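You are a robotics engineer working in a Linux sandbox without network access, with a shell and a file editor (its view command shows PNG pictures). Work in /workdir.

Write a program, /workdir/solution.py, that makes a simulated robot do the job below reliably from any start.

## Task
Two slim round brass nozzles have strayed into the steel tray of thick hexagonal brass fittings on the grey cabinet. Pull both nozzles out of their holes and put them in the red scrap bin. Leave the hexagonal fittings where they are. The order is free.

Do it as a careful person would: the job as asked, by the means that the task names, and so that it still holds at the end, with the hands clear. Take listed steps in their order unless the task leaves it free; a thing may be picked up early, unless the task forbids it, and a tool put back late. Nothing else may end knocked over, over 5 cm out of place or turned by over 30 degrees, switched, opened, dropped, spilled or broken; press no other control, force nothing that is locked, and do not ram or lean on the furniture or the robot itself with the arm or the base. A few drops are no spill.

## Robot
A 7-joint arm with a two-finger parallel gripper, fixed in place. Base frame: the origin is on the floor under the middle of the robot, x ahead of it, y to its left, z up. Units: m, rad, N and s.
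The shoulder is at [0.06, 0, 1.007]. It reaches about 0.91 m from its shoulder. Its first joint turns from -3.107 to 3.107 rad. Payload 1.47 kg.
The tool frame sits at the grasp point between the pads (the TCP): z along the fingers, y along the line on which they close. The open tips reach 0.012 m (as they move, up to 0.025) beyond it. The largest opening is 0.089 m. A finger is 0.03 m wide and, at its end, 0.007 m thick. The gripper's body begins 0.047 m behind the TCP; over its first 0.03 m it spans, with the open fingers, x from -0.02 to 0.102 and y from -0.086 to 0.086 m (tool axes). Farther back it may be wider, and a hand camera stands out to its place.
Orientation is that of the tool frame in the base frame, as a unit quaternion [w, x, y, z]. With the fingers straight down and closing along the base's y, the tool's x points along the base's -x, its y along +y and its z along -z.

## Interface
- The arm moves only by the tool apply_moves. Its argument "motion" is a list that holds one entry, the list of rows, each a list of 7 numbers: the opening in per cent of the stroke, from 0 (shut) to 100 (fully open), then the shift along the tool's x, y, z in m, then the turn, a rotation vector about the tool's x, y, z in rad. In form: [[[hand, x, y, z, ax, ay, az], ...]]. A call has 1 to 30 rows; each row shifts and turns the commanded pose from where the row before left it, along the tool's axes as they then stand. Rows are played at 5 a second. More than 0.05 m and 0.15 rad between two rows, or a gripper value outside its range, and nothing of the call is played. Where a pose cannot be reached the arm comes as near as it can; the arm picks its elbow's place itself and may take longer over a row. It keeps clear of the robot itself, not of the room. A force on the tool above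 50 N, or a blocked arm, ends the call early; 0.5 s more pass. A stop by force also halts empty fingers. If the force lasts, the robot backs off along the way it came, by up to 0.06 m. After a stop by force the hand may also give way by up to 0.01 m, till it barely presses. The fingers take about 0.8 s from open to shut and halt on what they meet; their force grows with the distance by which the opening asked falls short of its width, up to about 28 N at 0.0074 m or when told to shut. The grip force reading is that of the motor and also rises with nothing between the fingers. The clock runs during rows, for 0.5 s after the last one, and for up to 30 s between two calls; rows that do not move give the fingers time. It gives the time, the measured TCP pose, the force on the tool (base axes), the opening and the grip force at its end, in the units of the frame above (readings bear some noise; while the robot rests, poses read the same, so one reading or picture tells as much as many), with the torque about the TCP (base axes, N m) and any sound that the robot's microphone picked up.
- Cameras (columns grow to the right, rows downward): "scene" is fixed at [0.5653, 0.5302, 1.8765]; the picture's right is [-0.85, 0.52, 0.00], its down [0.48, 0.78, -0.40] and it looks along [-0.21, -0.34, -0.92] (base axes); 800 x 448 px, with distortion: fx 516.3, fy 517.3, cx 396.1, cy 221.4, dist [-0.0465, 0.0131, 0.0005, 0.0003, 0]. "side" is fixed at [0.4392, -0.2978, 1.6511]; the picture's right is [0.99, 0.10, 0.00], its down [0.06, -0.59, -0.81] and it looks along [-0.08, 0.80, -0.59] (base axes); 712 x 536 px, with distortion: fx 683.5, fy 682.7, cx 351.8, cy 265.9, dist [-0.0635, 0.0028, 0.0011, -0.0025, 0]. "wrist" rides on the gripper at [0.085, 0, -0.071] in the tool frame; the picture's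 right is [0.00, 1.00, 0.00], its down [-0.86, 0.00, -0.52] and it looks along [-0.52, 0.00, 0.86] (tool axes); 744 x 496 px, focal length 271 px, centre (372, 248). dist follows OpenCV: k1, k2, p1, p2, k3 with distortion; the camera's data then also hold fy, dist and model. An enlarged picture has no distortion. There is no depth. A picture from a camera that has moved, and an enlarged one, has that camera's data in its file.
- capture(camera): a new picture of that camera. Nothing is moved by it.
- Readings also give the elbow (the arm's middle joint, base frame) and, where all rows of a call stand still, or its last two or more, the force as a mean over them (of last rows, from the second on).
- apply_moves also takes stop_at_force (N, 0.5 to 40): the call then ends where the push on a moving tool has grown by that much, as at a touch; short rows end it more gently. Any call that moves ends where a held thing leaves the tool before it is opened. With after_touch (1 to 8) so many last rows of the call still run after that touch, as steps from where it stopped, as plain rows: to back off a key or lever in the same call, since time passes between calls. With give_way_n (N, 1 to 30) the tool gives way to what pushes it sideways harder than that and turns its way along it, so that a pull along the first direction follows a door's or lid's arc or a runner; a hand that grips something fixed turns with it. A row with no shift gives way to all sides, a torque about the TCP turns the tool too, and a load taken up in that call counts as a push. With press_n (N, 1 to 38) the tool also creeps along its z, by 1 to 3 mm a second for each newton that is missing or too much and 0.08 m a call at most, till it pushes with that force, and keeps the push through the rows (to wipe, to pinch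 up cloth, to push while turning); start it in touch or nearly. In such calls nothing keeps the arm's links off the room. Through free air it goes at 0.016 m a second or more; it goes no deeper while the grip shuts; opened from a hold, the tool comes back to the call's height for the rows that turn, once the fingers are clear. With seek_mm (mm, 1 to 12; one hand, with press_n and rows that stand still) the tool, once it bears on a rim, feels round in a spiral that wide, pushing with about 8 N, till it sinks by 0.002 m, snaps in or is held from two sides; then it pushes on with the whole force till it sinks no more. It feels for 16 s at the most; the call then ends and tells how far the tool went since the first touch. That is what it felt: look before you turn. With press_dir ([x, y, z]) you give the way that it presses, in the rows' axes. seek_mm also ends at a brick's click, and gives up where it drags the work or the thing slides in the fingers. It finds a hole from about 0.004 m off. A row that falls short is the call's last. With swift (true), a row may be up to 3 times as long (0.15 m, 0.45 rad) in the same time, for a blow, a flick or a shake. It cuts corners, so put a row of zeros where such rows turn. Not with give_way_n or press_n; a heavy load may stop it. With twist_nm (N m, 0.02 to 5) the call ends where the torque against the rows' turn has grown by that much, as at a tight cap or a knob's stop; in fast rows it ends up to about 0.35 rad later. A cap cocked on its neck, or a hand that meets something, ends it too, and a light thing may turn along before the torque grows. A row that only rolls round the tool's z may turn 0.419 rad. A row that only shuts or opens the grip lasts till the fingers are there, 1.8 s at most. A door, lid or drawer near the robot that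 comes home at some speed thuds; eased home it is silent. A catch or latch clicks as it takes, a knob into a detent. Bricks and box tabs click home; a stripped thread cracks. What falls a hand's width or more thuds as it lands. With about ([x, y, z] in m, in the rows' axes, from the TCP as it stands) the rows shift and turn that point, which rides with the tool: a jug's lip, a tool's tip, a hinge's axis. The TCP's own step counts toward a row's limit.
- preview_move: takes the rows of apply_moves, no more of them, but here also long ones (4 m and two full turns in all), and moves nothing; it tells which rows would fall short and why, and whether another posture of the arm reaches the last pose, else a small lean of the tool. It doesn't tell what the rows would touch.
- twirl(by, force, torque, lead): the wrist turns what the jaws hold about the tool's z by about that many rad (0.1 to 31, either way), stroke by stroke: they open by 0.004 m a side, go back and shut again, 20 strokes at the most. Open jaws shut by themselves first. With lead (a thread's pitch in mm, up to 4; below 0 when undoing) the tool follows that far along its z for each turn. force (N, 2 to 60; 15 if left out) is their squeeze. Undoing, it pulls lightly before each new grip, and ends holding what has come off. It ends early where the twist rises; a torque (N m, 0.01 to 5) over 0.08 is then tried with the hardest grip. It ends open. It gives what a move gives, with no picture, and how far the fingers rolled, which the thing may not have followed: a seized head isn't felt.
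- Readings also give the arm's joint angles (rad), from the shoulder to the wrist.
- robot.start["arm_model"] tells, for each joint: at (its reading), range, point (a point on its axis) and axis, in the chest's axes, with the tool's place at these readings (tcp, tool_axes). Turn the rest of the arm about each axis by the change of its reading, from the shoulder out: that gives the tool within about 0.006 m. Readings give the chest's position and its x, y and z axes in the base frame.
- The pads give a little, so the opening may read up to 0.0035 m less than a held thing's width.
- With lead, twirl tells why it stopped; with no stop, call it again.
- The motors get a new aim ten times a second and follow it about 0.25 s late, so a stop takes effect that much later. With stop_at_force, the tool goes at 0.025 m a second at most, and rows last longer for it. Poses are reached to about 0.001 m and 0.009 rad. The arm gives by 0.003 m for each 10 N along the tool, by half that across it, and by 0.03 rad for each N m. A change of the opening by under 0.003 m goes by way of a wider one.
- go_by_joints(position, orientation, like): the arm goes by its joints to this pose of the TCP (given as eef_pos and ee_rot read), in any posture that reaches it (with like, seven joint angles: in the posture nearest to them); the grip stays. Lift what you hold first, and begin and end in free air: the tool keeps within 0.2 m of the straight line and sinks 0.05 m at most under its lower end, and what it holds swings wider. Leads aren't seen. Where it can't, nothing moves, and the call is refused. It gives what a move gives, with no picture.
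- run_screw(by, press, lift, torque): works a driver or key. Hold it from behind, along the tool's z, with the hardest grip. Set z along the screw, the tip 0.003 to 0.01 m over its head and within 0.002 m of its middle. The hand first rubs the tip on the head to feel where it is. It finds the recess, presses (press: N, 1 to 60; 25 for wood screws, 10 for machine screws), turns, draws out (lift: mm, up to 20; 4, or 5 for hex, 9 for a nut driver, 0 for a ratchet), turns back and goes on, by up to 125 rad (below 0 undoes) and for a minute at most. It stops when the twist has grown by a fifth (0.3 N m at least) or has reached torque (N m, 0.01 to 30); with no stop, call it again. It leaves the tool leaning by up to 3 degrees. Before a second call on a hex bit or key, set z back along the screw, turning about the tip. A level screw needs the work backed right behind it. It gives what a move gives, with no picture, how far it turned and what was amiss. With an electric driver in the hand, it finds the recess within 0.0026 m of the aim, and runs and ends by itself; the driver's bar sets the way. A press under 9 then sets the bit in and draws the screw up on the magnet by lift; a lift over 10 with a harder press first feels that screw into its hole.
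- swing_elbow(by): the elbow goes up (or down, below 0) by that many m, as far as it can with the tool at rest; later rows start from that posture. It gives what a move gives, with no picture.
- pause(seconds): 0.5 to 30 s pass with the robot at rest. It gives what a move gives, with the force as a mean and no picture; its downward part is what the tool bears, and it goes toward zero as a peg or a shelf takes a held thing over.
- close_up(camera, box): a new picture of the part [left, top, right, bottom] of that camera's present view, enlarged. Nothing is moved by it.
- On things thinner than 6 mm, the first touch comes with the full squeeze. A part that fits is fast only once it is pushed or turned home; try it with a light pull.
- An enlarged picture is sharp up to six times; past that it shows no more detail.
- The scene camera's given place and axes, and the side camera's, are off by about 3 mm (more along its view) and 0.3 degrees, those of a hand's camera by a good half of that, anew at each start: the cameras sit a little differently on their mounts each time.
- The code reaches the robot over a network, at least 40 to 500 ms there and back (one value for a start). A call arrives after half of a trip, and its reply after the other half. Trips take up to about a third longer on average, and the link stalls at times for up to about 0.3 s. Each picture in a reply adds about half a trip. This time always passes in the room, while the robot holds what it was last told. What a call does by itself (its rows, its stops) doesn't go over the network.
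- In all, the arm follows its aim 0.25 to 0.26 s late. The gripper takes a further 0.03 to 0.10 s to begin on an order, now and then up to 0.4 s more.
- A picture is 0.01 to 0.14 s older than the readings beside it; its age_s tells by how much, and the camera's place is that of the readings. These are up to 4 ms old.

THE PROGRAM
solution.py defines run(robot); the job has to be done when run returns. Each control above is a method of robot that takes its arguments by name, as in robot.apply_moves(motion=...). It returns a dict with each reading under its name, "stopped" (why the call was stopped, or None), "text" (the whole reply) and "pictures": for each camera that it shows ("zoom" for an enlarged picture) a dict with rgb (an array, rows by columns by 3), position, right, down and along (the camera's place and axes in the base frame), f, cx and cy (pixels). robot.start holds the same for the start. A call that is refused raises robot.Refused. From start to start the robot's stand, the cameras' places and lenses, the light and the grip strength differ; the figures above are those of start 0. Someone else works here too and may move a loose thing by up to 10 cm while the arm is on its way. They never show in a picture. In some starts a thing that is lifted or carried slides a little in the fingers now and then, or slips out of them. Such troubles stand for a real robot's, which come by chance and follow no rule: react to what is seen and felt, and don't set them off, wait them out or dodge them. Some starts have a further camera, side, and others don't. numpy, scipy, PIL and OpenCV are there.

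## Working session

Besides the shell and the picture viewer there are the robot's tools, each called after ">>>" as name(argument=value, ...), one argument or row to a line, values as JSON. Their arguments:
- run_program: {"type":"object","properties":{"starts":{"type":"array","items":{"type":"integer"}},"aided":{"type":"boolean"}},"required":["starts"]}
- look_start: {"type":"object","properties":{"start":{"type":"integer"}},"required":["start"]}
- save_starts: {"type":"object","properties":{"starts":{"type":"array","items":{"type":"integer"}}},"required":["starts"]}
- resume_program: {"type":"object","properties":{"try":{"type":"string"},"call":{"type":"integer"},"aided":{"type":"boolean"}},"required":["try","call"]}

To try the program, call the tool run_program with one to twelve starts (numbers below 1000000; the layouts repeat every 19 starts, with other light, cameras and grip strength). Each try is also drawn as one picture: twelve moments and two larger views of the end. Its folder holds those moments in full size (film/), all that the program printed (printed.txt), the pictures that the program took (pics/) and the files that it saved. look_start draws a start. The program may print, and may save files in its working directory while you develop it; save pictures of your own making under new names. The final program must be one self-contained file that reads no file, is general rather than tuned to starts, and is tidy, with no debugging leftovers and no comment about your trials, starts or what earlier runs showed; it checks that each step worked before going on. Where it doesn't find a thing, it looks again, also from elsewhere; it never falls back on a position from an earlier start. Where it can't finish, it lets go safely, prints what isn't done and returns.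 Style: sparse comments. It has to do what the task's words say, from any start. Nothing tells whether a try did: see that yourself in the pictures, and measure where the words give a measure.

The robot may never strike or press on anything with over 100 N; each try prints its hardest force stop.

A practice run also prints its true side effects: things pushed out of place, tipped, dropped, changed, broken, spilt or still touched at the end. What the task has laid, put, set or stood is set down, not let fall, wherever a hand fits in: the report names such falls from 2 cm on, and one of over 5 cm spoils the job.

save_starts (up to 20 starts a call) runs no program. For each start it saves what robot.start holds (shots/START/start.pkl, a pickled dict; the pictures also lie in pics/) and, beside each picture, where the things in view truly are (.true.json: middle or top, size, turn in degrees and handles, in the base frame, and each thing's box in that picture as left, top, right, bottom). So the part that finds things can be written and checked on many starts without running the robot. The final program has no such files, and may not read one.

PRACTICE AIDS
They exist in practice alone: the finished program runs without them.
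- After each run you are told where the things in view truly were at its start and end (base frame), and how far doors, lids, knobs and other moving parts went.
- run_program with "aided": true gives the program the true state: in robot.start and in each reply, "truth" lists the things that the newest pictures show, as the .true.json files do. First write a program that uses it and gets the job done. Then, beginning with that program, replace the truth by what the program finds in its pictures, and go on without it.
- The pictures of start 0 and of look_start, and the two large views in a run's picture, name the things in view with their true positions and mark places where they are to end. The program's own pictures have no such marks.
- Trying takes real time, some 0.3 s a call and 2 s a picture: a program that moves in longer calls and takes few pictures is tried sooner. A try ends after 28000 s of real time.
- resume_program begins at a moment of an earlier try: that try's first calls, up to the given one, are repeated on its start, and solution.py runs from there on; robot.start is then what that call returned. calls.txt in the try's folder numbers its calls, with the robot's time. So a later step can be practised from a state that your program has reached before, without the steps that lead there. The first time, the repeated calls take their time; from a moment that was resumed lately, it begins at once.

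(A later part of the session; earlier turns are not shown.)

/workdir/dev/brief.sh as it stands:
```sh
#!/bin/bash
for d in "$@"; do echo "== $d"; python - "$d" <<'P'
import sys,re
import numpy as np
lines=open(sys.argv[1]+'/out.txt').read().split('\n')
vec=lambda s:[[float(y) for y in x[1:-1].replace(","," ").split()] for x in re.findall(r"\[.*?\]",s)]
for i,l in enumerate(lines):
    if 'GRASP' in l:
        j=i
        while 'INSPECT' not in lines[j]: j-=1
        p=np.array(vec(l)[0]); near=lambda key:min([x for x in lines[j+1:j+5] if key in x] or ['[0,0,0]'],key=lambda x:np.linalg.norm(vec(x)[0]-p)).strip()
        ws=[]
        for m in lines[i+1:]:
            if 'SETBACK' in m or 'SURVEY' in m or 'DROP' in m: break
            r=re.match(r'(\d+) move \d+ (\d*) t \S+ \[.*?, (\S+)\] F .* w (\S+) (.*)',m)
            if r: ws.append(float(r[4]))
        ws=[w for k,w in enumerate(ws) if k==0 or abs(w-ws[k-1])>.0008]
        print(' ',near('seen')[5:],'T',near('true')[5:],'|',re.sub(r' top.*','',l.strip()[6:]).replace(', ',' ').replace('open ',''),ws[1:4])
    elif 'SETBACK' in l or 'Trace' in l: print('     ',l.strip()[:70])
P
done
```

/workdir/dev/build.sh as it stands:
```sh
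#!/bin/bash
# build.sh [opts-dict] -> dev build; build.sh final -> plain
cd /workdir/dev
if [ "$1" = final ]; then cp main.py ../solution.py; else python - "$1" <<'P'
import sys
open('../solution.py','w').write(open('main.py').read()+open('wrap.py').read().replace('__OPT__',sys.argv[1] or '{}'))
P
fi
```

View /workdir/runs/027_start24/film.png

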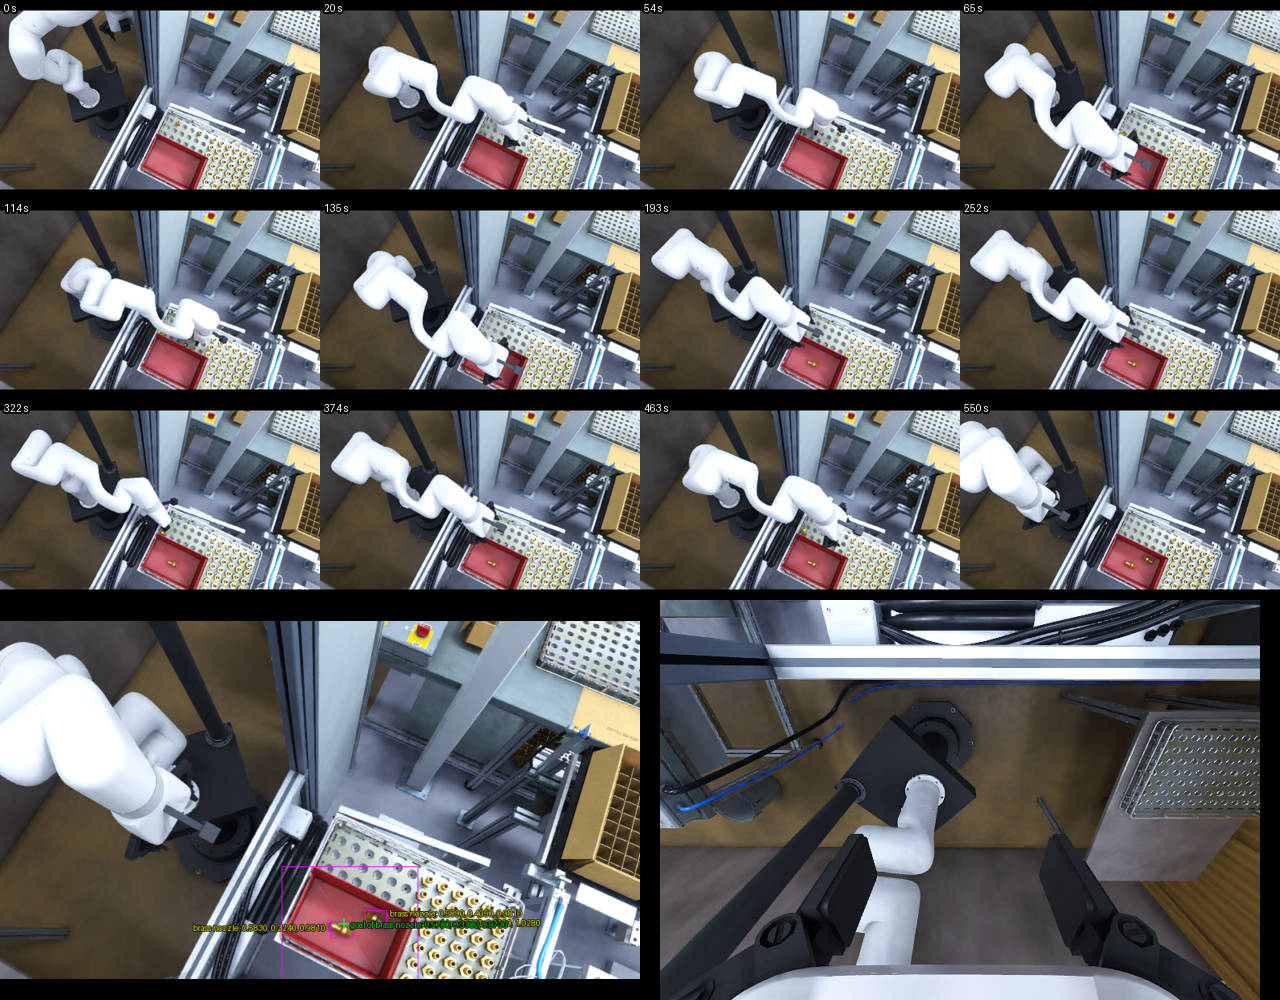

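```bash
cd /workdir; dev/build.sh
```

```text
(no output)
```

>>> run_program(
  starts=[5,6,10,13,24,52,80,101,105,142],
  aided=true,
)

```text
start 5: the program ran to its end; ended at 166 s after 74 calls; force stops 0; side effects: none; picture: runs/028_start5/film.png
truly, at the start (base frame, m): brass nozzle middle [0.496, 0.501, 0.979], turned -135.0 degrees; scrap bin middle [0.578, 0.338, 1.028], turned -45.0 degrees; brass nozzle middle [0.418, 0.422, 0.979], turned -135.0 degrees
truly, at the end (base frame, m): brass nozzle middle [0.579, 0.339, 0.995], turned -123.0 degrees; scrap bin middle [0.578, 0.338, 1.028], turned -45.0 degrees; brass nozzle middle [0.546, 0.308, 0.995], turned -140.0 degrees
Both nozzles are in the scrap bin.

start 6: the program ran to its end; ended at 147 s after 68 calls; force stops 0; side effects: none; picture: runs/028_start6/film.png
truly, at the start (base frame, m): brass nozzle middle [0.567, 0.501, 0.979], turned -135.0 degrees; scrap bin middle [0.649, 0.338, 1.028], turned -45.0 degrees; brass nozzle middle [0.489, 0.422, 0.979], turned -135.0 degrees
truly, at the end (base frame, m): brass nozzle middle [0.637, 0.327, 0.995], turned -126.0 degrees; scrap bin middle [0.649, 0.338, 1.028], turned -45.0 degrees; brass nozzle middle [0.598, 0.294, 0.981], turned -10.0 degrees
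Both nozzles are in the scrap bin.

start 10: the program ran to its end; ended at 149 s after 72 calls; force stops 0; side effects: none; picture: runs/028_start10/film.png
truly, at the start (base frame, m): brass nozzle middle [0.567, 0.501, 0.979], turned -135.0 degrees; scrap bin middle [0.649, 0.338, 1.028], turned -45.0 degrees; brass nozzle middle [0.489, 0.422, 0.979], turned -135.0 degrees
truly, at the end (base frame, m): brass nozzle middle [0.64, 0.326, 0.995], turned -142.0 degrees; scrap bin middle [0.649, 0.338, 1.028], turned -45.0 degrees; brass nozzle middle [0.597, 0.295, 0.981], turned -54.0 degrees
Both nozzles are in the scrap bin.

start 13: the program ran to its end; ended at 153 s after 70 calls; force stops 0; side effects: none; picture: runs/028_start13/film.png
truly, at the start (base frame, m): brass nozzle middle [0.567, 0.501, 0.979], turned -135.0 degrees; scrap bin middle [0.649, 0.338, 1.028], turned -45.0 degrees; brass nozzle middle [0.489, 0.422, 0.979], turned -135.0 degrees
truly, at the end (base frame, m): brass nozzle middle [0.638, 0.328, 0.995], turned -135.0 degrees; scrap bin middle [0.649, 0.338, 1.028], turned -45.0 degrees; brass nozzle middle [0.6, 0.292, 0.981], turned 7.0 degrees
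Both nozzles are in the scrap bin.

start 24: the program ran to its end; ended at 147 s after 70 calls; force stops 0; side effects: none; picture: runs/028_start24/film.png
truly, at the start (base frame, m): brass nozzle middle [0.496, 0.501, 0.979], turned -135.0 degrees; scrap bin middle [0.578, 0.338, 1.028], turned -45.0 degrees; brass nozzle middle [0.418, 0.422, 0.979], turned -135.0 degrees
truly, at the end (base frame, m): brass nozzle middle [0.602, 0.362, 0.995], turned -135.0 degrees; scrap bin middle [0.578, 0.338, 1.028], turned -45.0 degrees; brass nozzle middle [0.56, 0.319, 0.995], turned -139.0 degrees
Both nozzles are in the scrap bin.

start 52: the program ran to its end; ended at 324 s after 143 calls; force stops 0; side effects: none; picture: runs/028_start52/film.png
truly, at the start (base frame, m): brass nozzle middle [0.461, 0.536, 0.979], turned -135.0 degrees; scrap bin middle [0.543, 0.373, 1.028], turned -45.0 degrees; brass nozzle middle [0.382, 0.458, 0.979], turned -135.0 degrees
truly, at the end (base frame, m): brass nozzle middle [0.563, 0.394, 0.981], turned -43.0 degrees; scrap bin middle [0.543, 0.373, 1.028], turned -45.0 degrees; brass nozzle middle [0.521, 0.351, 0.995], turned -129.0 degrees
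Setback: the nozzle slipped out of the fingers
Setback: the nozzle slipped out of the fingers
Both nozzles are in the scrap bin.

start 80: the program ran to its end; ended at 151 s after 71 calls; force stops 0; side effects: none; picture: runs/028_start80/film.png
truly, at the start (base frame, m): brass nozzle middle [0.461, 0.465, 0.979], turned -135.0 degrees; scrap bin middle [0.543, 0.303, 1.028], turned -45.0 degrees; brass nozzle middle [0.382, 0.387, 0.979], turned -135.0 degrees; brass fitting middle [0.513, 0.517, 0.979], turned 98.0 degrees; brass fitting middle [0.538, 0.492, 0.979], turned -22.0 degrees; brass fitting middle [0.565, 0.466, 0.979], turned 47.0 degrees; brass fitting middle [0.538, 0.544, 0.979], turned 164.0 degrees
truly, at the end (base frame, m): brass nozzle middle [0.54, 0.304, 0.989], turned -94.0 degrees; scrap bin middle [0.543, 0.303, 1.028], turned -45.0 degrees; brass nozzle middle [0.517, 0.276, 0.995], turned -129.0 degrees
Both nozzles are in the scrap bin.

start 101: the program ran to its end; ended at 158 s after 72 calls; force stops 0; side effects: none; picture: runs/028_start101/film.png
truly, at the start (base frame, m): brass nozzle middle [0.567, 0.501, 0.979], turned -135.0 degrees; scrap bin middle [0.649, 0.338, 1.028], turned -45.0 degrees; brass nozzle middle [0.489, 0.422, 0.979], turned -135.0 degrees
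truly, at the end (base frame, m): brass nozzle middle [0.671, 0.362, 0.995], turned -135.0 degrees; scrap bin middle [0.649, 0.338, 1.028], turned -45.0 degrees; brass nozzle middle [0.612, 0.286, 0.981], turned 134.0 degrees
Both nozzles are in the scrap bin.

start 105: the program ran to its end; ended at 153 s after 73 calls; force stops 0; side effects: none; picture: runs/028_start105/film.png
truly, at the start (base frame, m): brass nozzle middle [0.567, 0.501, 0.979], turned -135.0 degrees; scrap bin middle [0.649, 0.338, 1.028], turned -45.0 degrees; brass nozzle middle [0.489, 0.422, 0.979], turned -135.0 degrees
truly, at the end (base frame, m): brass nozzle middle [0.671, 0.36, 0.995], turned -129.0 degrees; scrap bin middle [0.649, 0.338, 1.028], turned -45.0 degrees; brass nozzle middle [0.632, 0.32, 0.995], turned -133.0 degrees
Both nozzles are in the scrap bin.

start 142: the program ran to its end; ended at 168 s after 71 calls; force stops 0; side effects: none; picture: runs/028_start142/film.png
truly, at the start (base frame, m): brass nozzle middle [0.496, 0.501, 0.979], turned -135.0 degrees; scrap bin middle [0.578, 0.338, 1.028], turned -45.0 degrees; brass nozzle middle [0.418, 0.422, 0.979], turned -135.0 degrees
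truly, at the end (base frame, m): brass nozzle middle [0.603, 0.364, 0.995], turned -135.0 degrees; scrap bin middle [0.578, 0.338, 1.028], turned -45.0 degrees; brass nozzle middle [0.555, 0.315, 0.995], turned -135.0 degrees
Both nozzles are in the scrap bin.
```

```bash
cd /workdir; python dev/slips.py -a runs/028*; dev/brief.sh runs/028_start52; grep -c SETBACK runs/028*/out.txt
```

```text
028_start10
     z0.994 t0.00 [22.6, 21.7] down 1.0138
     z0.998 t0.36 [22.5, 15.7] down 1.0309
028_start101
     z0.993 t0.00 [22.4] down 1.0131
     z0.997 t0.36 [22.3] down 1.0143
028_start105
     z0.994 t0.10 [22.5] down 1.0126
     z0.997 t0.36 [22.5] down 1.0142
028_start13
     z0.993 t0.00 [22.4] down 1.0114
     z0.996 t0.36 [22.2] down 1.0121
028_start142
     z0.996 t0.21 [22.7] down 1.0121
     z0.994 t0.10 [22.6] down 1.0108
028_start24
     z0.993 t0.00 [22.6] down 1.0129
     z0.993 t0.10 [22.4] down 1.0107
028_start5
     z0.994 t0.10 [22.4, 15.4] down 1.0318
     z0.995 t0.10 [22.5, 21.8] down 1.0122
028_start52
     z0.995 t0.10 [22.4, 15.7] down 1.0255
     z0.996 t0.21 [22.4, 0.0] LOST v-0.04 z1.17
     z0.998 t0.51 [22.0, 0.2] LOST v-0.03 z1.02
     z1.001 t0.49 [22.2] down 1.0045
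028_start6
     z0.993 t0.00 [22.2] down 1.0136
     z0.997 t0.36 [22.4, 21.9] down 1.0125
028_start80
     z0.995 t0.21 [22.4] down 1.0106
     z0.993 t0.00 [22.4, 21.5] down 1.0144
== runs/028_start52
  [0.0001, -0.0005, 0.9791] [0.0, 0.0, 1.0] 0.85 T [0.0, 0.0, 0.979] 0 | 2.48 [0.0053 -0.0005 0.9947] x [0.99 -0.0 0.1] z [0.1 -0.0 -0.99] 0.036 0.022  [0.0224, 0.0157, 0.028]
  [0.1112, -0.0016, 0.9786] [0.0, 0.0, 1.0] 0.85 T [0.111, -0.0007, 0.979] 0 | 2.3 [0.1137 -0.0016 0.9961] x [0.98 0.0 0.21] z [0.21 0.0 -0.98] 0.036 0.022  [0.0224, 0.0]
      SETBACK the nozzle slipped out of the fingers
  [0.0611, -0.0336, 0.9897] [0.0, 0.0, 1.0] 0.85 T [0.0615, -0.0332, 0.991] 0 | 2.73 [0.0519 -0.0318 0.998] x [0.84 -0.17 0.52] z [0.51 -0.1 -0.85] 0.036 0.022  [0.022, 0.0002]
      SETBACK the nozzle slipped out of the fingers
  [0.0085, -0.0852, 0.9758] [-0.92, 0.34, -0.19] 0.88 T [0.0099, -0.0849, 0.977] 97 | 0.23 [0.0102 -0.0672 0.995] x [0.13 0.93 -0.36] z [0.0 -0.36 -0.93] 0.064 0.052 PINCH [0.01  0.039 0.009] [0.052, 0.0641, 0.0886]
  [0.0155, -0.0463, 0.9752] [-0.9, 0.32, -0.3] 0.91 T [0.0163, -0.046, 0.976] 106 | 2.11 [0.0189 -0.044 1.0009] x [0.79 -0.24 0.57] z [0.49 -0.31 -0.81] 0.036 0.022  [0.0222, 0.0341, 0.0891]
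runs/028_start10/out.txt:0
runs/028_start101/out.txt:0
runs/028_start105/out.txt:0
runs/028_start13/out.txt:0
runs/028_start142/out.txt:0
runs/028_start24/out.txt:0
runs/028_start5/out.txt:0
runs/028_start52/out.txt:2
runs/028_start6/out.txt:0
runs/028_start80/out.txt:0
```

View /workdir/runs/028_start80/film.png

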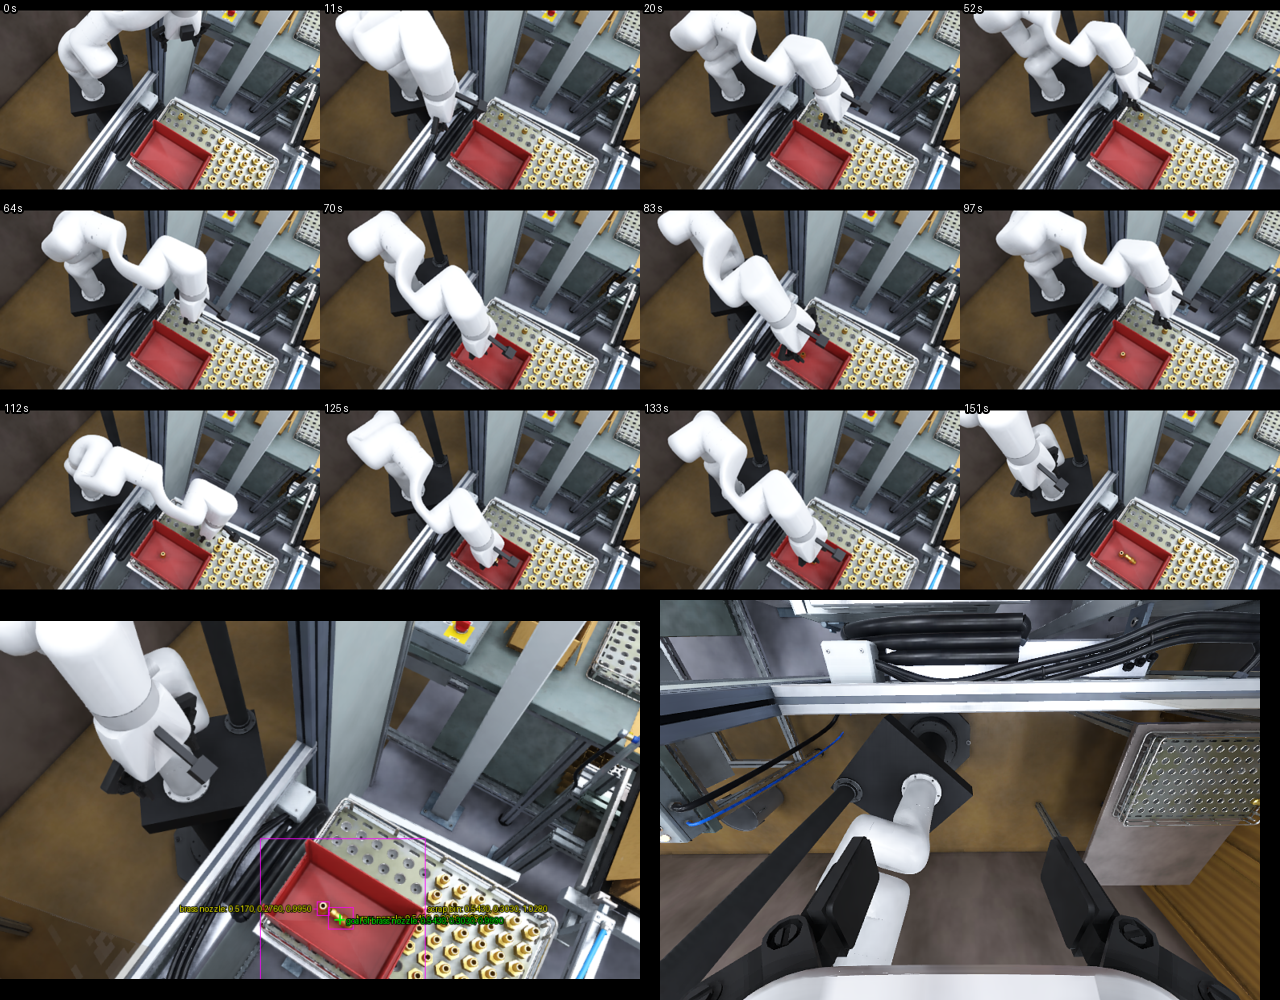

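```bash
cd /workdir; python dev/slips.py runs/0* | grep -B3 LOST | grep -o "^0.*\|LOST.*" | tr '\n' ' ' | cut -c1-2500; dev/build.sh "{'drop':2,'seed':5,'zones':['wall','mid','rim','fit','front']}"
```

```text
011_start13 LOST v-0.00 z1.16 LOST v0.00 z1.06 LOST v0.01 z1.02 LOST v-0.03 z1.02 LOST v-0.03 z1.16 011_start24 LOST v0.00 z1.16 012_start1 LOST v0.04 z1.05 LOST v0.02 z1.04 012_start5 LOST v-0.00 z1.17 LOST v-0.02 z1.07 LOST v-0.02 z1.16 LOST v-0.02 z1.17 LOST v-0.03 z1.16 LOST v-0.17 z1.17 013_start10 LOST v0.00 z1.02 LOST v0.01 z1.07 LOST v0.00 z1.17 016_start105 LOST v-0.14 z1.16 LOST v-0.02 z1.04 020_start101 LOST v-0.00 z1.05 LOST v-0.00 z1.03 LOST v0.00 z1.02 LOST v0.00 z1.17 024_start52 LOST v-0.00 z1.06 LOST v0.00 z1.03 LOST v-0.17 z1.17 LOST v-0.04 z1.02 LOST v-0.03 z1.03 024_start80 LOST v-0.05 z1.17 025_start101 LOST v0.00 z1.16 LOST v-0.00 z1.16 025_start24 LOST v-0.17 z1.16 025_start5 LOST v0.00 z1.02 LOST v0.00 z1.06 028_start52 LOST v-0.04 z1.17 LOST v-0.03 z1.02 
```

>>> run_program(
  starts=[200,201,202,203,204,205],
  aided=true,
)

```text
start 200: the program ran to its end; ended at 260 s after 132 calls; force stops 0; side effects: none; picture: runs/029_start200/film.png
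truly, at the start (base frame, m): brass nozzle middle [0.567, 0.501, 0.979], turned -135.0 degrees; scrap bin middle [0.649, 0.338, 1.028], turned -45.0 degrees; brass nozzle middle [0.489, 0.422, 0.979], turned -135.0 degrees
truly, at the end (base frame, m): brass nozzle middle [0.626, 0.317, 0.995], turned -137.0 degrees; scrap bin middle [0.649, 0.339, 1.028], turned -45.0 degrees; brass nozzle middle [0.669, 0.361, 0.981], turned -169.0 degrees
Setback: test drop
Setback: test drop
Both nozzles are in the scrap bin.

start 201: the program ran to its end; ended at 545 s after 230 calls; force stops 0; side effects: none; picture: runs/029_start201/film.png
truly, at the start (base frame, m): brass nozzle middle [0.461, 0.536, 0.979], turned -135.0 degrees; scrap bin middle [0.543, 0.373, 1.028], turned -45.0 degrees; brass nozzle middle [0.382, 0.458, 0.979], turned -135.0 degrees
truly, at the end (base frame, m): brass nozzle middle [0.525, 0.349, 0.981], turned -47.0 degrees; scrap bin middle [0.548, 0.369, 1.028], turned -49.0 degrees; brass nozzle middle [0.57, 0.39, 0.981], turned -42.0 degrees
Setback: test drop
Setback: test drop
Setback: the nozzle has moved
Setback: the fingers met something on the way to the nozzle
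Both nozzles are in the scrap bin.

start 202: the program ran to its end; ended at 494 s after 227 calls; force stops 0; side effects: none; picture: runs/029_start202/film.png
truly, at the start (base frame, m): brass nozzle middle [0.496, 0.501, 0.979], turned -135.0 degrees; scrap bin middle [0.578, 0.338, 1.028], turned -45.0 degrees; brass nozzle middle [0.418, 0.422, 0.979], turned -135.0 degrees
truly, at the end (base frame, m): brass nozzle middle [0.558, 0.317, 0.981], turned 154.0 degrees; scrap bin middle [0.582, 0.337, 1.028], turned -47.0 degrees; brass nozzle middle [0.623, 0.373, 0.981], turned -37.0 degrees
Setback: test drop
Setback: test drop
Setback: the nozzle slipped out of the fingers
Both nozzles are in the scrap bin.

start 203: the program ran to its end; ended at 1326 s after 549 calls; force stops 0; side effects: stand nozzle was dropped, not set down; brass nozzle was let fall 15 cm into its place; picture: runs/029_start203/film.png
truly, at the start (base frame, m): brass nozzle middle [0.567, 0.501, 0.979], turned -135.0 degrees; scrap bin middle [0.649, 0.338, 1.028], turned -45.0 degrees; brass nozzle middle [0.489, 0.422, 0.979], turned -135.0 degrees
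truly, at the end (base frame, m): brass nozzle middle [0.661, 0.322, 0.981], turned 105.0 degrees; scrap bin middle [0.65, 0.338, 1.028], turned -45.0 degrees; brass nozzle middle [0.51, 0.343, 0.974], turned -66.0 degrees
Setback: test drop
Setback: test drop
Not done: 1 of 2 nozzles were last seen in the scrap bin.

start 204: the program ran to its end; ended at 442 s after 189 calls; force stops 0; side effects: none; picture: runs/029_start204/film.png
truly, at the start (base frame, m): brass nozzle middle [0.461, 0.536, 0.979], turned -135.0 degrees; scrap bin middle [0.543, 0.373, 1.028], turned -45.0 degrees; brass nozzle middle [0.383, 0.457, 0.979], turned -135.0 degrees
truly, at the end (base frame, m): brass nozzle middle [0.571, 0.392, 0.981], turned 139.0 degrees; scrap bin middle [0.546, 0.369, 1.028], turned -48.0 degrees; brass nozzle middle [0.522, 0.349, 0.981], turned 134.0 degrees
Setback: the nozzle slipped out of the fingers
Setback: test drop
Setback: test drop
Setback: the nozzle slipped out of the fingers
Both nozzles are in the scrap bin.

start 205: the program ran to its end; ended at 422 s after 174 calls; force stops 0; side effects: none; picture: runs/029_start205/film.png
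truly, at the start (base frame, m): brass nozzle middle [0.496, 0.501, 0.979], turned -135.0 degrees; scrap bin middle [0.578, 0.338, 1.028], turned -45.0 degrees; brass nozzle middle [0.418, 0.422, 0.979], turned -135.0 degrees
truly, at the end (base frame, m): brass nozzle middle [0.561, 0.327, 0.981], turned -56.0 degrees; scrap bin middle [0.583, 0.334, 1.028], turned -48.0 degrees; brass nozzle middle [0.619, 0.368, 0.981], turned -41.0 degrees
Setback: test drop
Setback: test drop
Both nozzles are in the scrap bin.
```

```bash
cd /workdir; for s in 201 202 204 205; do echo == $s; grep "SURVEY\|GRASP\|DROP\|SETBACK" runs/029_start$s/out.txt | cut -c1-150 | sed 's/tray.*//'; done
```

```text
== 201
   SURVEY bin [0.053, -0.1733, 0.9647] 45.2 
   GRASP 2.44 [0.0057, -0.0002, 0.9938] x [0.99, 0.0, 0.1] z [0.1, 0.0, -0.99] open 0.036 0.022  top [0.0563, -0.0364, 1.1647]
   DROP [-0.0236, -0.0061, 1.0641]
   SETBACK test drop
   SURVEY bin [0.0529, -0.1734, 0.9649] 45.2 
   GRASP 2.3 [0.1136, -0.0006, 0.9956] x [0.98, 0.0, 0.21] z [0.21, 0.0, -0.98] open 0.036 0.022  top [0.0561, -0.0365, 1.1649]
   DROP [0.0915, 0.0168, 1.0665]
   SETBACK test drop
   SURVEY bin [0.0531, -0.1731, 0.9649] 45.2 
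   GRASP 0.9 [0.0335, 0.0087, 0.9949] x [1.0, 0.05, 0.01] z [-0.0, 0.24, -0.97] open 0.024 0.016  top [0.0562, -0.0361, 1.1649]
   SETBACK the nozzle has moved
   SURVEY bin [0.0536, -0.1745, 0.9667] 45.1 
   GRASP 0.75 [0.1286, 0.0135, 0.9976] x [0.01, -1.0, 0.0] z [0.21, 0.0, -0.98] open 0.064 0.0519 PINCH [-0.005 -0.017  0.008] top [0.0569, -0.0376, 1
   SURVEY bin [0.0534, -0.1805, 0.9652] 41.6 
   GRASP 2.37 [0.1318, 0.0033, 0.9976] x [0.93, 0.06, 0.36] z [0.36, -0.0, -0.93] open 0.03 0.022  top [0.0642, -0.0476, 1.1652]
   SURVEY bin [0.0538, -0.1803, 0.9651] 41.6 
   GRASP 0.74 [-0.0395, -0.0107, 0.9885] x [1.0, -0.01, 0.0] z [0.0, 0.0, -1.0] open 0.064 0.0513 PINCH [ 0.04  -0.003  0.008] top [0.0645, -0.0475, 1
   SETBACK the fingers met something on the way to the nozzle
   SURVEY bin [0.0532, -0.1805, 0.9656] 41.5 
   GRASP 0.24 [-0.0378, -0.0107, 0.9918] x [0.98, 0.0, 0.21] z [0.21, -0.0, -0.98] open 0.064 0.0509 PINCH [ 0.04  -0.003  0.008] top [0.0642, -0.0477
   SURVEY bin [0.0534, -0.1807, 0.965] 41.5 
   GRASP 2.45 [0.0139, -0.0125, 0.9941] x [0.41, 0.91, 0.0] z [0.0, 0.0, -1.0] open 0.046 0.022  top [0.0642, -0.0479, 1.165]
   SURVEY bin [0.0536, -0.1806, 0.9651] 41.5 
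== 202
   SURVEY bin [0.0519, -0.1726, 0.9653] 45.0 
   GRASP 2.44 [0.0076, 0.0006, 0.9935] x [1.0, -0.0, 0.0] z [0.0, 0.0, -1.0] open 0.036 0.022  top [0.0541, -0.0357, 1.1653]
   DROP [0.0836, -0.0745, 1.1497]
   SETBACK test drop
   SURVEY bin [0.0521, -0.1731, 0.9648] 45.2 
   GRASP 2.37 [0.1158, -0.0003, 0.9935] x [0.99, 0.0, 0.1] z [0.1, 0.0, -0.99] open 0.036 0.022  top [0.0553, -0.0362, 1.1648]
   DROP [0.1416, -0.0019, 1.0908]
   SETBACK test drop
   SURVEY bin [0.0509, -0.1723, 0.9655] 45.2 
   GRASP 2.23 [0.0244, 0.002, 0.995] x [0.97, -0.24, 0.0] z [0.0, 0.0, -1.0] open 0.03 0.022  top [0.0541, -0.0369, 1.1655]
   SURVEY bin [0.052, -0.1728, 0.9652] 45.1 
   GRASP 0.19 [-0.0106, -0.0738, 0.9984] x [0.07, -0.97, 0.23] z [-0.17, -0.24, -0.96] open 0.064 0.05 PINCH [0.015 0.01  0.011] top [0.0553, -0.0369,
   SURVEY bin [0.0517, -0.1729, 0.9656] 45.0 
   GRASP 0.55 [0.0024, -0.0474, 0.9947] x [0.21, 0.95, -0.24] z [0.0, -0.24, -0.97] open 0.064 0.0457 PINCH [0.016 0.023 0.009] top [0.0553, -0.0363, 
   SURVEY bin [0.0519, -0.173, 0.9649] 45.1 
   GRASP 1.13 [0.0283, -0.0461, 1.0009] x [0.78, 0.38, 0.51] z [0.62, -0.28, -0.73] open 0.024 0.016  top [0.0552, -0.0362, 1.1649]
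   SETBACK the nozzle slipped out of the fingers
   SURVEY bin [0.0516, -0.1725, 0.9654] 45.0 
   GRASP 0.54 [0.0223, -0.0711, 0.9926] x [-0.06, -0.97, 0.24] z [0.0, -0.24, -0.97] open 0.064 0.0504 PINCH [-0.016  0.008  0.01 ] top [0.0553, -0.03
   SURVEY bin [0.0532, -0.1762, 0.9651] 43.4 
   GRASP 1.4 [0.0173, -0.0721, 1.004] x [-0.19, -0.97, 0.17] z [0.35, -0.22, -0.91] open 0.036 0.022  top [0.0547, -0.0368, 1.1651]
   SURVEY bin [0.0532, -0.1762, 0.9656] 43.4 
== 204
   SURVEY bin [0.0523, -0.1724, 0.9656] 45.1 
   GRASP 2.44 [0.0082, 0.0007, 0.9938] x [1.0, 0.0, 0.0] z [0.0, 0.0, -1.0] open 0.036 0.022  top [0.0557, -0.0355, 1.1656]
   SETBACK the nozzle slipped out of the fingers
   SURVEY bin [0.0517, -0.1728, 0.9656] 45.0 
   GRASP 2.78 [0.0366, -0.0239, 1.0003] x [0.86, 0.0, 0.52] z [0.52, 0.0, -0.86] open 0.036 0.022  top [0.0554, -0.0359, 1.1656]
   DROP [0.1558, -0.0301, 1.0882]
   SETBACK test drop
   SURVEY bin [0.0519, -0.1727, 0.9661] 45.0 
   GRASP 2.06 [0.1119, 0.0022, 0.9982] x [0.38, 0.89, 0.26] z [0.1, 0.24, -0.97] open 0.036 0.022  top [0.0557, -0.0358, 1.1661]
   DROP [0.0304, -0.0378, 1.1122]
   SETBACK test drop
   SURVEY bin [0.0521, -0.1724, 0.9656] 45.0 
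   GRASP 2.15 [-0.0202, -0.0156, 0.9976] x [-0.58, 0.79, 0.2] z [-0.17, 0.12, -0.98] open 0.036 0.022  top [0.0558, -0.0355, 1.1656]
   SETBACK the nozzle slipped out of the fingers
   SURVEY bin [0.052, -0.1726, 0.9659] 45.1 
   GRASP 1.47 [0.1252, -0.0322, 0.9987] x [0.97, 0.13, 0.19] z [0.21, -0.12, -0.97] open 0.03 0.022  top [0.0556, -0.0365, 1.1659]
   SURVEY bin [0.0523, -0.1728, 0.9661] 45.2 
   GRASP 0.44 [0.1046, -0.0546, 0.9957] x [-0.26, 0.89, -0.37] z [0.1, -0.36, -0.93] open 0.048 0.0289 PINCH [-0.017  0.036  0.01 ] top [0.0556, -0.03
   SURVEY bin [0.052, -0.1782, 0.9668] 42.3 
   GRASP 1.58 [0.1086, -0.0683, 0.9973] x [-0.26, 0.89, -0.37] z [0.1, -0.36, -0.93] open 0.046 0.022  top [0.064, -0.0441, 1.1668]
   SURVEY bin [0.0522, -0.1778, 0.9664] 42.3 
== 205
   SURVEY bin [0.053, -0.1726, 0.9649] 44.9 
   GRASP 2.44 [0.0083, 0.0005, 0.9932] x [1.0, -0.0, 0.0] z [0.0, 0.0, -1.0] open 0.036 0.022  top [0.0568, -0.0358, 1.1649]
   DROP [0.1509, -0.0015, 1.1121]
   SETBACK test drop
   SURVEY bin [0.0527, -0.1728, 0.9656] 45.0 
   GRASP 2.32 [0.1139, 0.0005, 0.9939] x [0.99, -0.0, 0.1] z [0.1, -0.0, -0.99] open 0.036 0.022  top [0.0565, -0.0359, 1.1656]
   DROP [0.0542, -0.0649, 1.1436]
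   SETBACK test drop
   SURVEY bin [0.0526, -0.1734, 0.9652] 44.8 
   GRASP 0.39 [-0.0117, -0.0412, 0.9984] x [0.74, 0.65, -0.16] z [-0.0, -0.24, -0.97] open 0.048 0.0231 PINCH [0.023 0.016 0.008] top [0.0568, -0.0365
   SURVEY bin [0.0527, -0.1728, 0.9654] 44.8 
   GRASP 1.33 [0.0151, -0.0512, 0.9978] x [0.47, 0.83, -0.29] z [-0.17, -0.24, -0.96] open 0.04 0.016  top [0.0568, -0.0359, 1.1654]
   SURVEY bin [0.0529, -0.1728, 0.9649] 45.0 
   GRASP 0.56 [0.1171, -0.0612, 0.994] x [-0.26, 0.89, -0.37] z [0.1, -0.36, -0.93] open 0.052 0.0374 PINCH [-0.02  0.02  0.01] top [0.0565, -0.036, 1
   SURVEY bin [0.0531, -0.1793, 0.9649] 41.5 
   GRASP 1.73 [0.0988, -0.0461, 0.9956] x [-0.38, 0.91, -0.15] z [0.1, -0.12, -0.99] open 0.04 0.016  top [0.0642, -0.0466, 1.1649]
   SURVEY bin [0.053, -0.1795, 0.9657] 41.5 
```

```bash
cd /workdir; dev/brief.sh runs/029_start203; grep DROP runs/029_start203/out.txt
```

```text
== runs/029_start203
  [0.0015, 0.0003, 0.9789] [0.0, 0.0, 1.0] 0.82 T [0.0, 0.0, 0.979] 0 | 2.44 [0.009 0.0003 0.9938] x [1.0 0.0 0.0] z [0.0 0.0 -1.0] 0.036 0.022  [0.0223]
      SETBACK test drop
  [0.1123, 0.0001, 0.9782] [0.0, 0.0, 1.0] 0.82 T [0.111, 0.0007, 0.979] 0 | 2.23 [0.1133 0.0001 0.9967] x [0.93 0.0 0.36] z [0.36 0.0 -0.93] 0.036 0.022  [0.0224, 0.0158]
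      SETBACK test drop
  [-0.037, 0.0118, 0.9834] [-0.08, 0.61, 0.79] 0.85 T [-0.0389, 0.012, 0.982] 37 | 0.83 [-0.0403 0.0167 1.0148] x [-0.01 0.99 0.12] z [0.1 0.12 -0.99] 0.024 0.016  [0.0156, 0.0285, 0.0888]
  [-0.0396, -0.0739, 0.9723] [-0.97, -0.23, -0.04] 0.89 T [-0.0403, -0.0742, 0.974] 91 | -0.3 [-0.041 -0.0754 1.0089] x [-0.05 -0.97 0.24] z [0.1 -0.24 -0.97] 0.0 0.0 ROLL [0.02  0.014 0.   ] [0.0888]
  [-0.0383, -0.0742, 0.971] [-0.99, -0.13, -0.05] 0.87 T [-0.0396, -0.0735, 0.974] 91 | -0.14 [-0.0337 -0.0574 1.0043] x [0.61 0.79 -0.07] z [0.2 -0.24 -0.95] 0.0 0.0 ROLL [0.01  0.007 0.   ] [0.0886]
  [-0.0384, -0.0729, 0.9732] [-1.0, -0.05, -0.05] 0.88 T [-0.0389, -0.0728, 0.974] 91 | 0.05 [-0.0323 -0.0606 1.0077] x [0.04 -0.99 0.12] z [-0.0 -0.12 -0.99] 0.0 0.0 ROLL [0.024 0.007 0.   ] [0.0886]
  [-0.0388, -0.0715, 0.9717] [-1.0, 0.04, -0.06] 0.87 T [-0.0396, -0.0721, 0.974] 91 | 0.15 [-0.0389 -0.053 1.0032] x [0.31 0.93 -0.2] z [0.1 -0.24 -0.97] 0.0 0.0 ROLL [ 0.025 -0.002  0.   ] [0.0883]
  [-0.0377, -0.0752, 0.973] [-1.0, 0.0, -0.06] 0.87 T [-0.0382, -0.075, 0.974] 91 | -0.03 [-0.0233 -0.0711 1.0088] x [-0.02 -0.97 0.24] z [-0.0 -0.24 -0.97] 0.0 0.0 ROLL [0.024 0.007 0.   ] [0.0889]
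  [-0.0391, -0.0713, 0.9721] [-0.99, 0.14, -0.07] 0.86 T [-0.0396, -0.0721, 0.974] 91 | -0.04 [-0.0201 -0.0551 1.0048] x [0.41 0.89 -0.22] z [-0.0 -0.24 -0.97] 0.0 0.0 ROLL [ 0.025 -0.002  0.   ] [0.0884]
  [-0.0381, -0.0737, 0.9728] [-0.97, 0.24, -0.09] 0.87 T [-0.0382, -0.0735, 0.976] 95 | -0.37 [-0.0347 -0.0565 1.0049] x [-0.01 0.97 -0.24] z [0.1 -0.24 -0.97] 0.0 0.0 ROLL [0.009 0.002 0.   ] [0.0888]
  [-0.0388, -0.0732, 0.9725] [-0.98, 0.18, -0.05] 0.87 T [-0.0396, -0.0735, 0.974] 91 | -0.54 [-0.0235 -0.0715 1.0085] x [0.07 -0.97 0.24] z [-0.0 -0.24 -0.97] 0.0 0.0 ROLL [0.024 0.007 0.   ] [0.0888]
  [-0.0394, -0.0684, 0.9723] [-0.9, 0.44, -0.07] 0.86 T [-0.0403, -0.0686, 0.974] 91 | -0.28 [-0.0368 -0.0544 1.005] x [-0.32 0.91 -0.26] z [0.1 -0.24 -0.97] 0.0 0.0 ROLL [ 0.016 -0.001  0.   ] [0.0888]
  [-0.0397, -0.0703, 0.9711] [-0.91, 0.41, -0.06] 0.86 T [-0.041, -0.0707, 0.974] 91 | -0.43 [-0.0426 -0.0742 1.0083] x [-0.17 -0.96 0.24] z [-0.0 -0.24 -0.97] 0.0 0.0 ROLL [ 0.025 -0.002  0.   ] [0.0886]
  [-0.0396, -0.0711, 0.972] [-0.93, 0.37, -0.05] 0.86 T [-0.0403, -0.0714, 0.974] 91 | -0.52 [-0.033 -0.066 1.007] x [0.37 0.9 -0.23] z [-0.0 -0.24 -0.97] 0.0 0.0 ROLL [ 0.025 -0.002  0.   ] [0.0885]
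  [-0.0404, -0.0711, 0.9724] [-0.93, 0.35, -0.1] 0.86 T [-0.041, -0.0707, 0.974] 91 | -0.56 [-0.0264 -0.0663 1.0076] x [-0.15 0.96 -0.24] z [-0.0 -0.24 -0.97] 0.0 0.0 ROLL [ 0.025 -0.002  0.   ] [0.0887]
  [-0.0397, -0.0708, 0.9718] [-0.92, 0.39, -0.06] 0.86 T [-0.041, -0.0707, 0.974] 91 | -0.38 [-0.0386 -0.057 1.0045] x [0.62 0.77 -0.13] z [0.1 -0.24 -0.97] 0.0 0.0 ROLL [ 0.025 -0.002  0.   ] [0.0889]
  [-0.0393, -0.0726, 0.9724] [-0.97, 0.24, -0.05] 0.85 T [-0.0403, -0.0728, 0.974] 91 | -0.39 [-0.0334 -0.0605 1.0066] x [0.01 -0.99 0.12] z [-0.0 -0.12 -0.99] 0.0 0.0 ROLL [ 0.025 -0.002  0.   ] [0.089]
  [-0.0391, -0.073, 0.9721] [-0.98, 0.19, -0.08] 0.86 T [-0.0403, -0.0728, 0.974] 91 | -0.34 [-0.0151 -0.0575 1.0029] x [-0.05 0.97 -0.23] z [-0.17 -0.24 -0.96] 0.0 0.0 ROLL [ 0.025 -0.002  0.   ] [0.0886]
  [-0.0408, -0.0699, 0.9719] [-0.9, 0.44, -0.06] 0.87 T [-0.041, -0.0707, 0.974] 91 | -0.4 [-0.0367 -0.0745 1.0092] x [-0.07 0.97 -0.24] z [-0.0 -0.24 -0.97] 0.0 0.0 ROLL [ 0.025 -0.002  0.   ] [0.0888]
  [-0.0396, -0.0698, 0.9719] [-0.9, 0.44, -0.07] 0.86 T [-0.041, -0.0707, 0.974] 91 | -0.77 [-0.0312 -0.0527 1.0045] x [0.83 0.56 -0.05] z [0.1 -0.24 -0.97] 0.0 0.0 ROLL [ 0.013 -0.001  0.   ] [0.0888]
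   DROP [0.0672, -0.0712, 1.1415]
   DROP [-0.0315, 0.0053, 1.0736]
```

```bash
cd /workdir; awk '/GRASP 0.75/,/SURVEY/' runs/029_start201/out.txt | cut -c1-130; echo; grep -B5 "GRASP 0.44" runs/029_start204/out.txt | cut -c1-100;  awk '/GRASP 0.44/,/INSPECT/' runs/029_start204/out.txt | cut -c1-130
```

```text
   GRASP 0.75 [0.1286, 0.0135, 0.9976] x [0.01, -1.0, 0.0] z [0.21, 0.0, -0.98] open 0.064 0.0519 PINCH [-0.005 -0.017  0.008] top
   (choose_contact 16.8s)
84 move 13  t 246.7 [0.0566, -0.038, 1.1667] F [0.1, -0.9, 0.1] w 0.0635  
85 move 5  t 248.6 [0.1284, 0.0129, 1.0454] F [-0.6, -0.2, -0.3] w 0.0635  
86 move 1  t 249.4 [0.1292, 0.0135, 1.0492] F [0.4, 0.2, 0.1] w 0.0635  
87 close_up 22 q [0.918, 0.651, 0.068] elbow [-0.337, -0.0646, 1.209]
88 move 6 5 t 251.7 [0.1285, 0.0139, 1.0235] F [-0.4, 0.2, 0.4] w 0.0635  
89 move 9 4 t 254.2 [0.1291, 0.0137, 0.9963] F [-0.4, -0.1, -0.1] w 0.0635  
90 move 1 4 t 255.1 [0.1278, 0.0147, 0.9985] F [0.5, -0.2, 0.6] w 0.0635  
91 move 1 4 t 256.0 [0.129, 0.0122, 0.9974] F [-0.9, -0.2, -1.3] w 0.0635  
92 move 1 4 t 256.9 [0.1288, 0.0136, 0.9973] F [-0.3, -0.5, 0.2] w 0.0635  
93 move 2  t 258.4 [0.1286, 0.0135, 0.9976] F [0.1, 1.4, -0.7] w 0.0508  
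94 move 2 8 t 259.5 [0.1287, 0.0133, 1.0048] F [0.1, 0.4, -0.9] w 0.0508  
95 move 4 6 t 261.0 [0.1224, -0.0015, 1.0053] F [-1.5, 2.9, -1.2] w 0.0508  
96 move 4 2 t 262.2 [0.123, -0.0018, 1.0048] F [-0.5, 2.5, -0.5] w 0.0508 stopped in row 3: the force on the tool changed by as mu
      q [0.901, 0.586, 0.059, 1.183, -0.089, 1.171, 1.752] elbow [-0.3477, -0.0695, 1.2254]
97 move 2  t 263.6 [0.1232, -0.0018, 1.0056] F [-2.3, 2.6, 0.1] w 0.0639  
98 move 5 8 t 265.3 [0.124, -0.0042, 1.0304] F [-0.8, -0.1, -0.1] w 0.0639  
99 move 1  t 266.4 [0.1276, 0.0156, 1.0483] F [-1.1, -0.4, -0.3] w 0.0639  
100 move 5  t 268.1 [0.0559, -0.0409, 1.1628] F [-0.3, -0.5, -1.1] w 0.0639  
101 move 1  t 269.1 [0.0571, -0.0378, 1.1688] F [0.4, -1.1, -0.9] w 0.0639  
102 move 2  t 270.6 [0.0571, -0.0379, 1.1685] F [-0.7, -0.6, 0.4] w 0.0887  
103 move 13  t 273.9 [0.0381, -0.1742, 1.2035] F [-0.2, -0.3, -0.4] w 0.0887  
104 capture 23 q [0.557, 0.031, 0.073] elbow [-0.4926, -0.1071, 1.296]
105 move 5  t 275.9 [0.0884, -0.0402, 1.2038] F [-0.3, -0.2, -0.6] w 0.0887  
106 capture 24 q [0.731, 0.213, 0.19] elbow [-0.4383, -0.0948, 1.283]
107 move 5  t 278.2 [-0.0332, -0.0356, 1.2012] F [0.0, -0.6, -0.1] w 0.0887  
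108 move 1  t 279.1 [-0.0322, -0.0398, 1.2019] F [-0.9, -0.1, -0.2] w 0.0887  
109 capture 25 q [0.707, -0.225, 0.182] elbow [-0.5663, -0.0832, 1.3036]
   SURVEY bin [0.0534, -0.1805, 0.9652] 41.6 tray [0.1668, -0.1117, 0.9652] 44.6 occ 42

     seen [0.1172, -0.0772, 0.973] [0.84, -0.53, -0.09] 0.82
     true [0.1174, -0.0764, 0.974] 91
     true [0.0219, -0.1732, 0.981] 97
   (inspect 9.2s)
140 preview every row is in reach
   GRASP 0.44 [0.1046, -0.0546, 0.9957] x [-0.26, 0.89, -0.37] z [0.1, -0.36, -0.93] open 0.048 0.02
   GRASP 0.44 [0.1046, -0.0546, 0.9957] x [-0.26, 0.89, -0.37] z [0.1, -0.36, -0.93] open 0.048 0.0289 PINCH [-0.017  0.036  0.01 
   (choose_contact 18.5s)
141 move 15  t 346.1 [0.0557, -0.0359, 1.1648] F [-0.3, 0.8, -0.1] w 0.0487  
142 move 5  t 348.0 [0.1047, -0.0541, 1.0451] F [0.2, 0.4, 0.1] w 0.0487  
143 close_up 34 q [0.785, 0.71, 0.401] elbow [-0.3198, -0.074, 1.1978]
144 move 5 5 t 350.0 [0.1051, -0.055, 1.0219] F [0.3, 0.6, 0.9] w 0.0487  
145 move 9 4 t 353.2 [0.1054, -0.0549, 0.9944] F [0.9, 0.7, 0.1] w 0.0487  
146 move 1 4 t 354.2 [0.1044, -0.0546, 0.9965] F [0.9, 0.9, -0.2] w 0.0487  
147 move 2  t 355.9 [0.1046, -0.0532, 1.0017] F [-0.9, 0.5, 7.0] w 0.0145  
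148 move 3 8 t 357.4 [0.1049, -0.0546, 1.0072] F [-1.1, 0.5, 3.5] w 0.0001 stopped in row 3: the force on the tool changed by as m
      q [0.745, 0.682, 0.408, 1.049, -0.63, 1.478, -1.506] elbow [-0.3299, -0.0873, 1.2035]
149 move 2  t 359.3 [0.1043, -0.0552, 1.0044] F [0.2, -0.3, 0.3] w 0.0477  
150 move 5 8 t 361.0 [0.1044, -0.0546, 1.0301] F [-0.2, 0.0, -0.5] w 0.0477  
151 move 1  t 361.9 [0.1044, -0.0549, 1.045] F [0.6, 0.4, -0.2] w 0.0477  
152 move 5  t 363.7 [0.0555, -0.0354, 1.1667] F [-0.3, -1.0, 0.3] w 0.0477  
153 move 2  t 365.4 [0.0554, -0.0355, 1.167] F [-0.2, -0.9, 0.1] w 0.0885  
154 move 16  t 369.3 [0.0371, -0.1724, 1.1998] F [0.2, -0.1, -0.6] w 0.0885  
155 capture 35 q [0.251, 0.023, 0.38] elbow [-0.4947, -0.1039, 1.3018]
156 move 5  t 371.3 [0.0849, -0.0368, 1.2025] F [0.4, -0.1, 0.3] w 0.0885  
157 capture 36 q [0.48, 0.218, 0.497] elbow [-0.4388, -0.102, 1.2836]
158 move 4  t 373.2 [-0.0365, -0.0373, 1.2006] F [-0.7, -0.4, -0.1] w 0.0885  
159 capture 37 q [0.408, -0.267, 0.431] elbow [-0.5717, -0.061, 1.3015]
   SURVEY bin [0.052, -0.1782, 0.9668] 42.3 tray [0.1678, -0.1104, 0.9668] 45.2 occ 42
     seen [0.0206, -0.1752, 0.9818] [-0.98, -0.0, -0.22] 0.9
     seen [0.1126, -0.0832, 0.9748] [0.27, -0.96, -0.07] 0.84
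     true [0.1124, -0.0813, 0.974] 91
     true [0.0219, -0.1747, 0.981] 97
   (survey 21.0s)
160 move 4  t 382.2 [0.0385, -0.0843, 1.1675] F [-0.4, -0.3, 0.5] w 0.0885  
161 close_up 38 q [0.372, -0.014, 0.431] elbow [-0.5034, -0.0947, 1.2999]
162 move 4  t 384.1 [0.1366, -0.0823, 1.1651] F [-0.2, -1.2, -0.2] w 0.0885  
163 close_up 39 q [0.492, 0.393, 0.436] elbow [-0.3931, -0.116, 1.2618]
   INSPECT bin [0.052, -0.1782, 0.9668] 42.3 tray [0.1678, -0.1104, 0.9668] 45.2 occ 42
```

```bash
cd /workdir; for r in 016_start105 012_start5 024_start52; do echo == $r; grep -A7 "SETBACK the nozzle slipped" runs/$r/out.txt | head -0;  awk '/SETBACK the nozzle slipped/{f=1; print prev} f&&/true/{print; n++; if(n%2==0) f=0} /move/{prev=$0}' runs/$r/out.txt | cut -c1-110; done
```

```text
== 016_start105
26 move 2  t 55.1 [0.0561, -0.1698, 1.1659] F [-0.5, 0.1, 0.8] w 0.0002  
     true [0.1103, 0.0, 0.979] 0
     true [0.075, 0.0028, 0.975] 94
92 move 5  t 178.8 [0.0564, -0.0173, 1.1647] F [-0.5, -0.4, -0.8] w 0.0001  
     true [0.0792, -0.1768, 0.995] 0
     true [0.0728, -0.0007, 0.976] 95
== 012_start5
25 move 5  t 53.3 [-0.0045, -0.0018, 1.1656] F [0.1, -0.7, 0.3] w 0.0 stopped in row 5: the held thing left th
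     true [0.111, 0.0007, 0.979] 0
     true [-0.0361, 0.0007, 0.976] 95
101 move 1  t 196.0 [0.0029, -0.0169, 1.1633] F [0.0, -0.3, 0.1] w 0.0  
     true [0.0028, 0.0057, 0.974] 91
     true [0.1435, -0.0219, 0.977] 97
126 move 1  t 242.3 [0.1356, -0.0214, 1.1662] F [-0.2, -0.1, -0.5] w 0.0003  
     true [0.0028, 0.0057, 0.974] 91
     true [0.1209, 0.0007, 0.974] 91
== 024_start52
29 move 4  t 65.0 [0.0998, -0.0016, 1.162] F [0.8, 0.2, 0.8] w 0.0  
     true [0.1273, 0.0269, 0.977] 97
     true [0.0, 0.0, 0.979] 0
49 move 4  t 117.7 [-0.0082, -0.0017, 1.1659] F [0.0, 0.0, 0.6] w 0.0  
     true [0.1273, 0.0269, 0.977] 97
     true [-0.0007, 0.0007, 0.979] 0
244 move 6  t 515.0 [0.0547, -0.1729, 1.1661] F [-0.2, 0.2, 0.0] w 0.0001 stopped in row 6: the held thing lef
     true [0.1506, -0.0163, 0.977] 97
     true [0.0962, -0.1739, 0.995] 0
268 move 4  t 559.1 [0.1341, -0.0387, 1.1687] F [0.5, 1.4, 0.3] w 0.0  
     true [0.1492, -0.0318, 0.974] 91
     true [0.0962, -0.1739, 0.995] 0
319 move 5  t 667.8 [0.0964, -0.0304, 1.1657] F [-0.4, 0.5, -0.2] w 0.0002  
     true [0.1153, -0.0361, 0.976] 95
     true [0.0962, -0.1739, 0.995] 0
```

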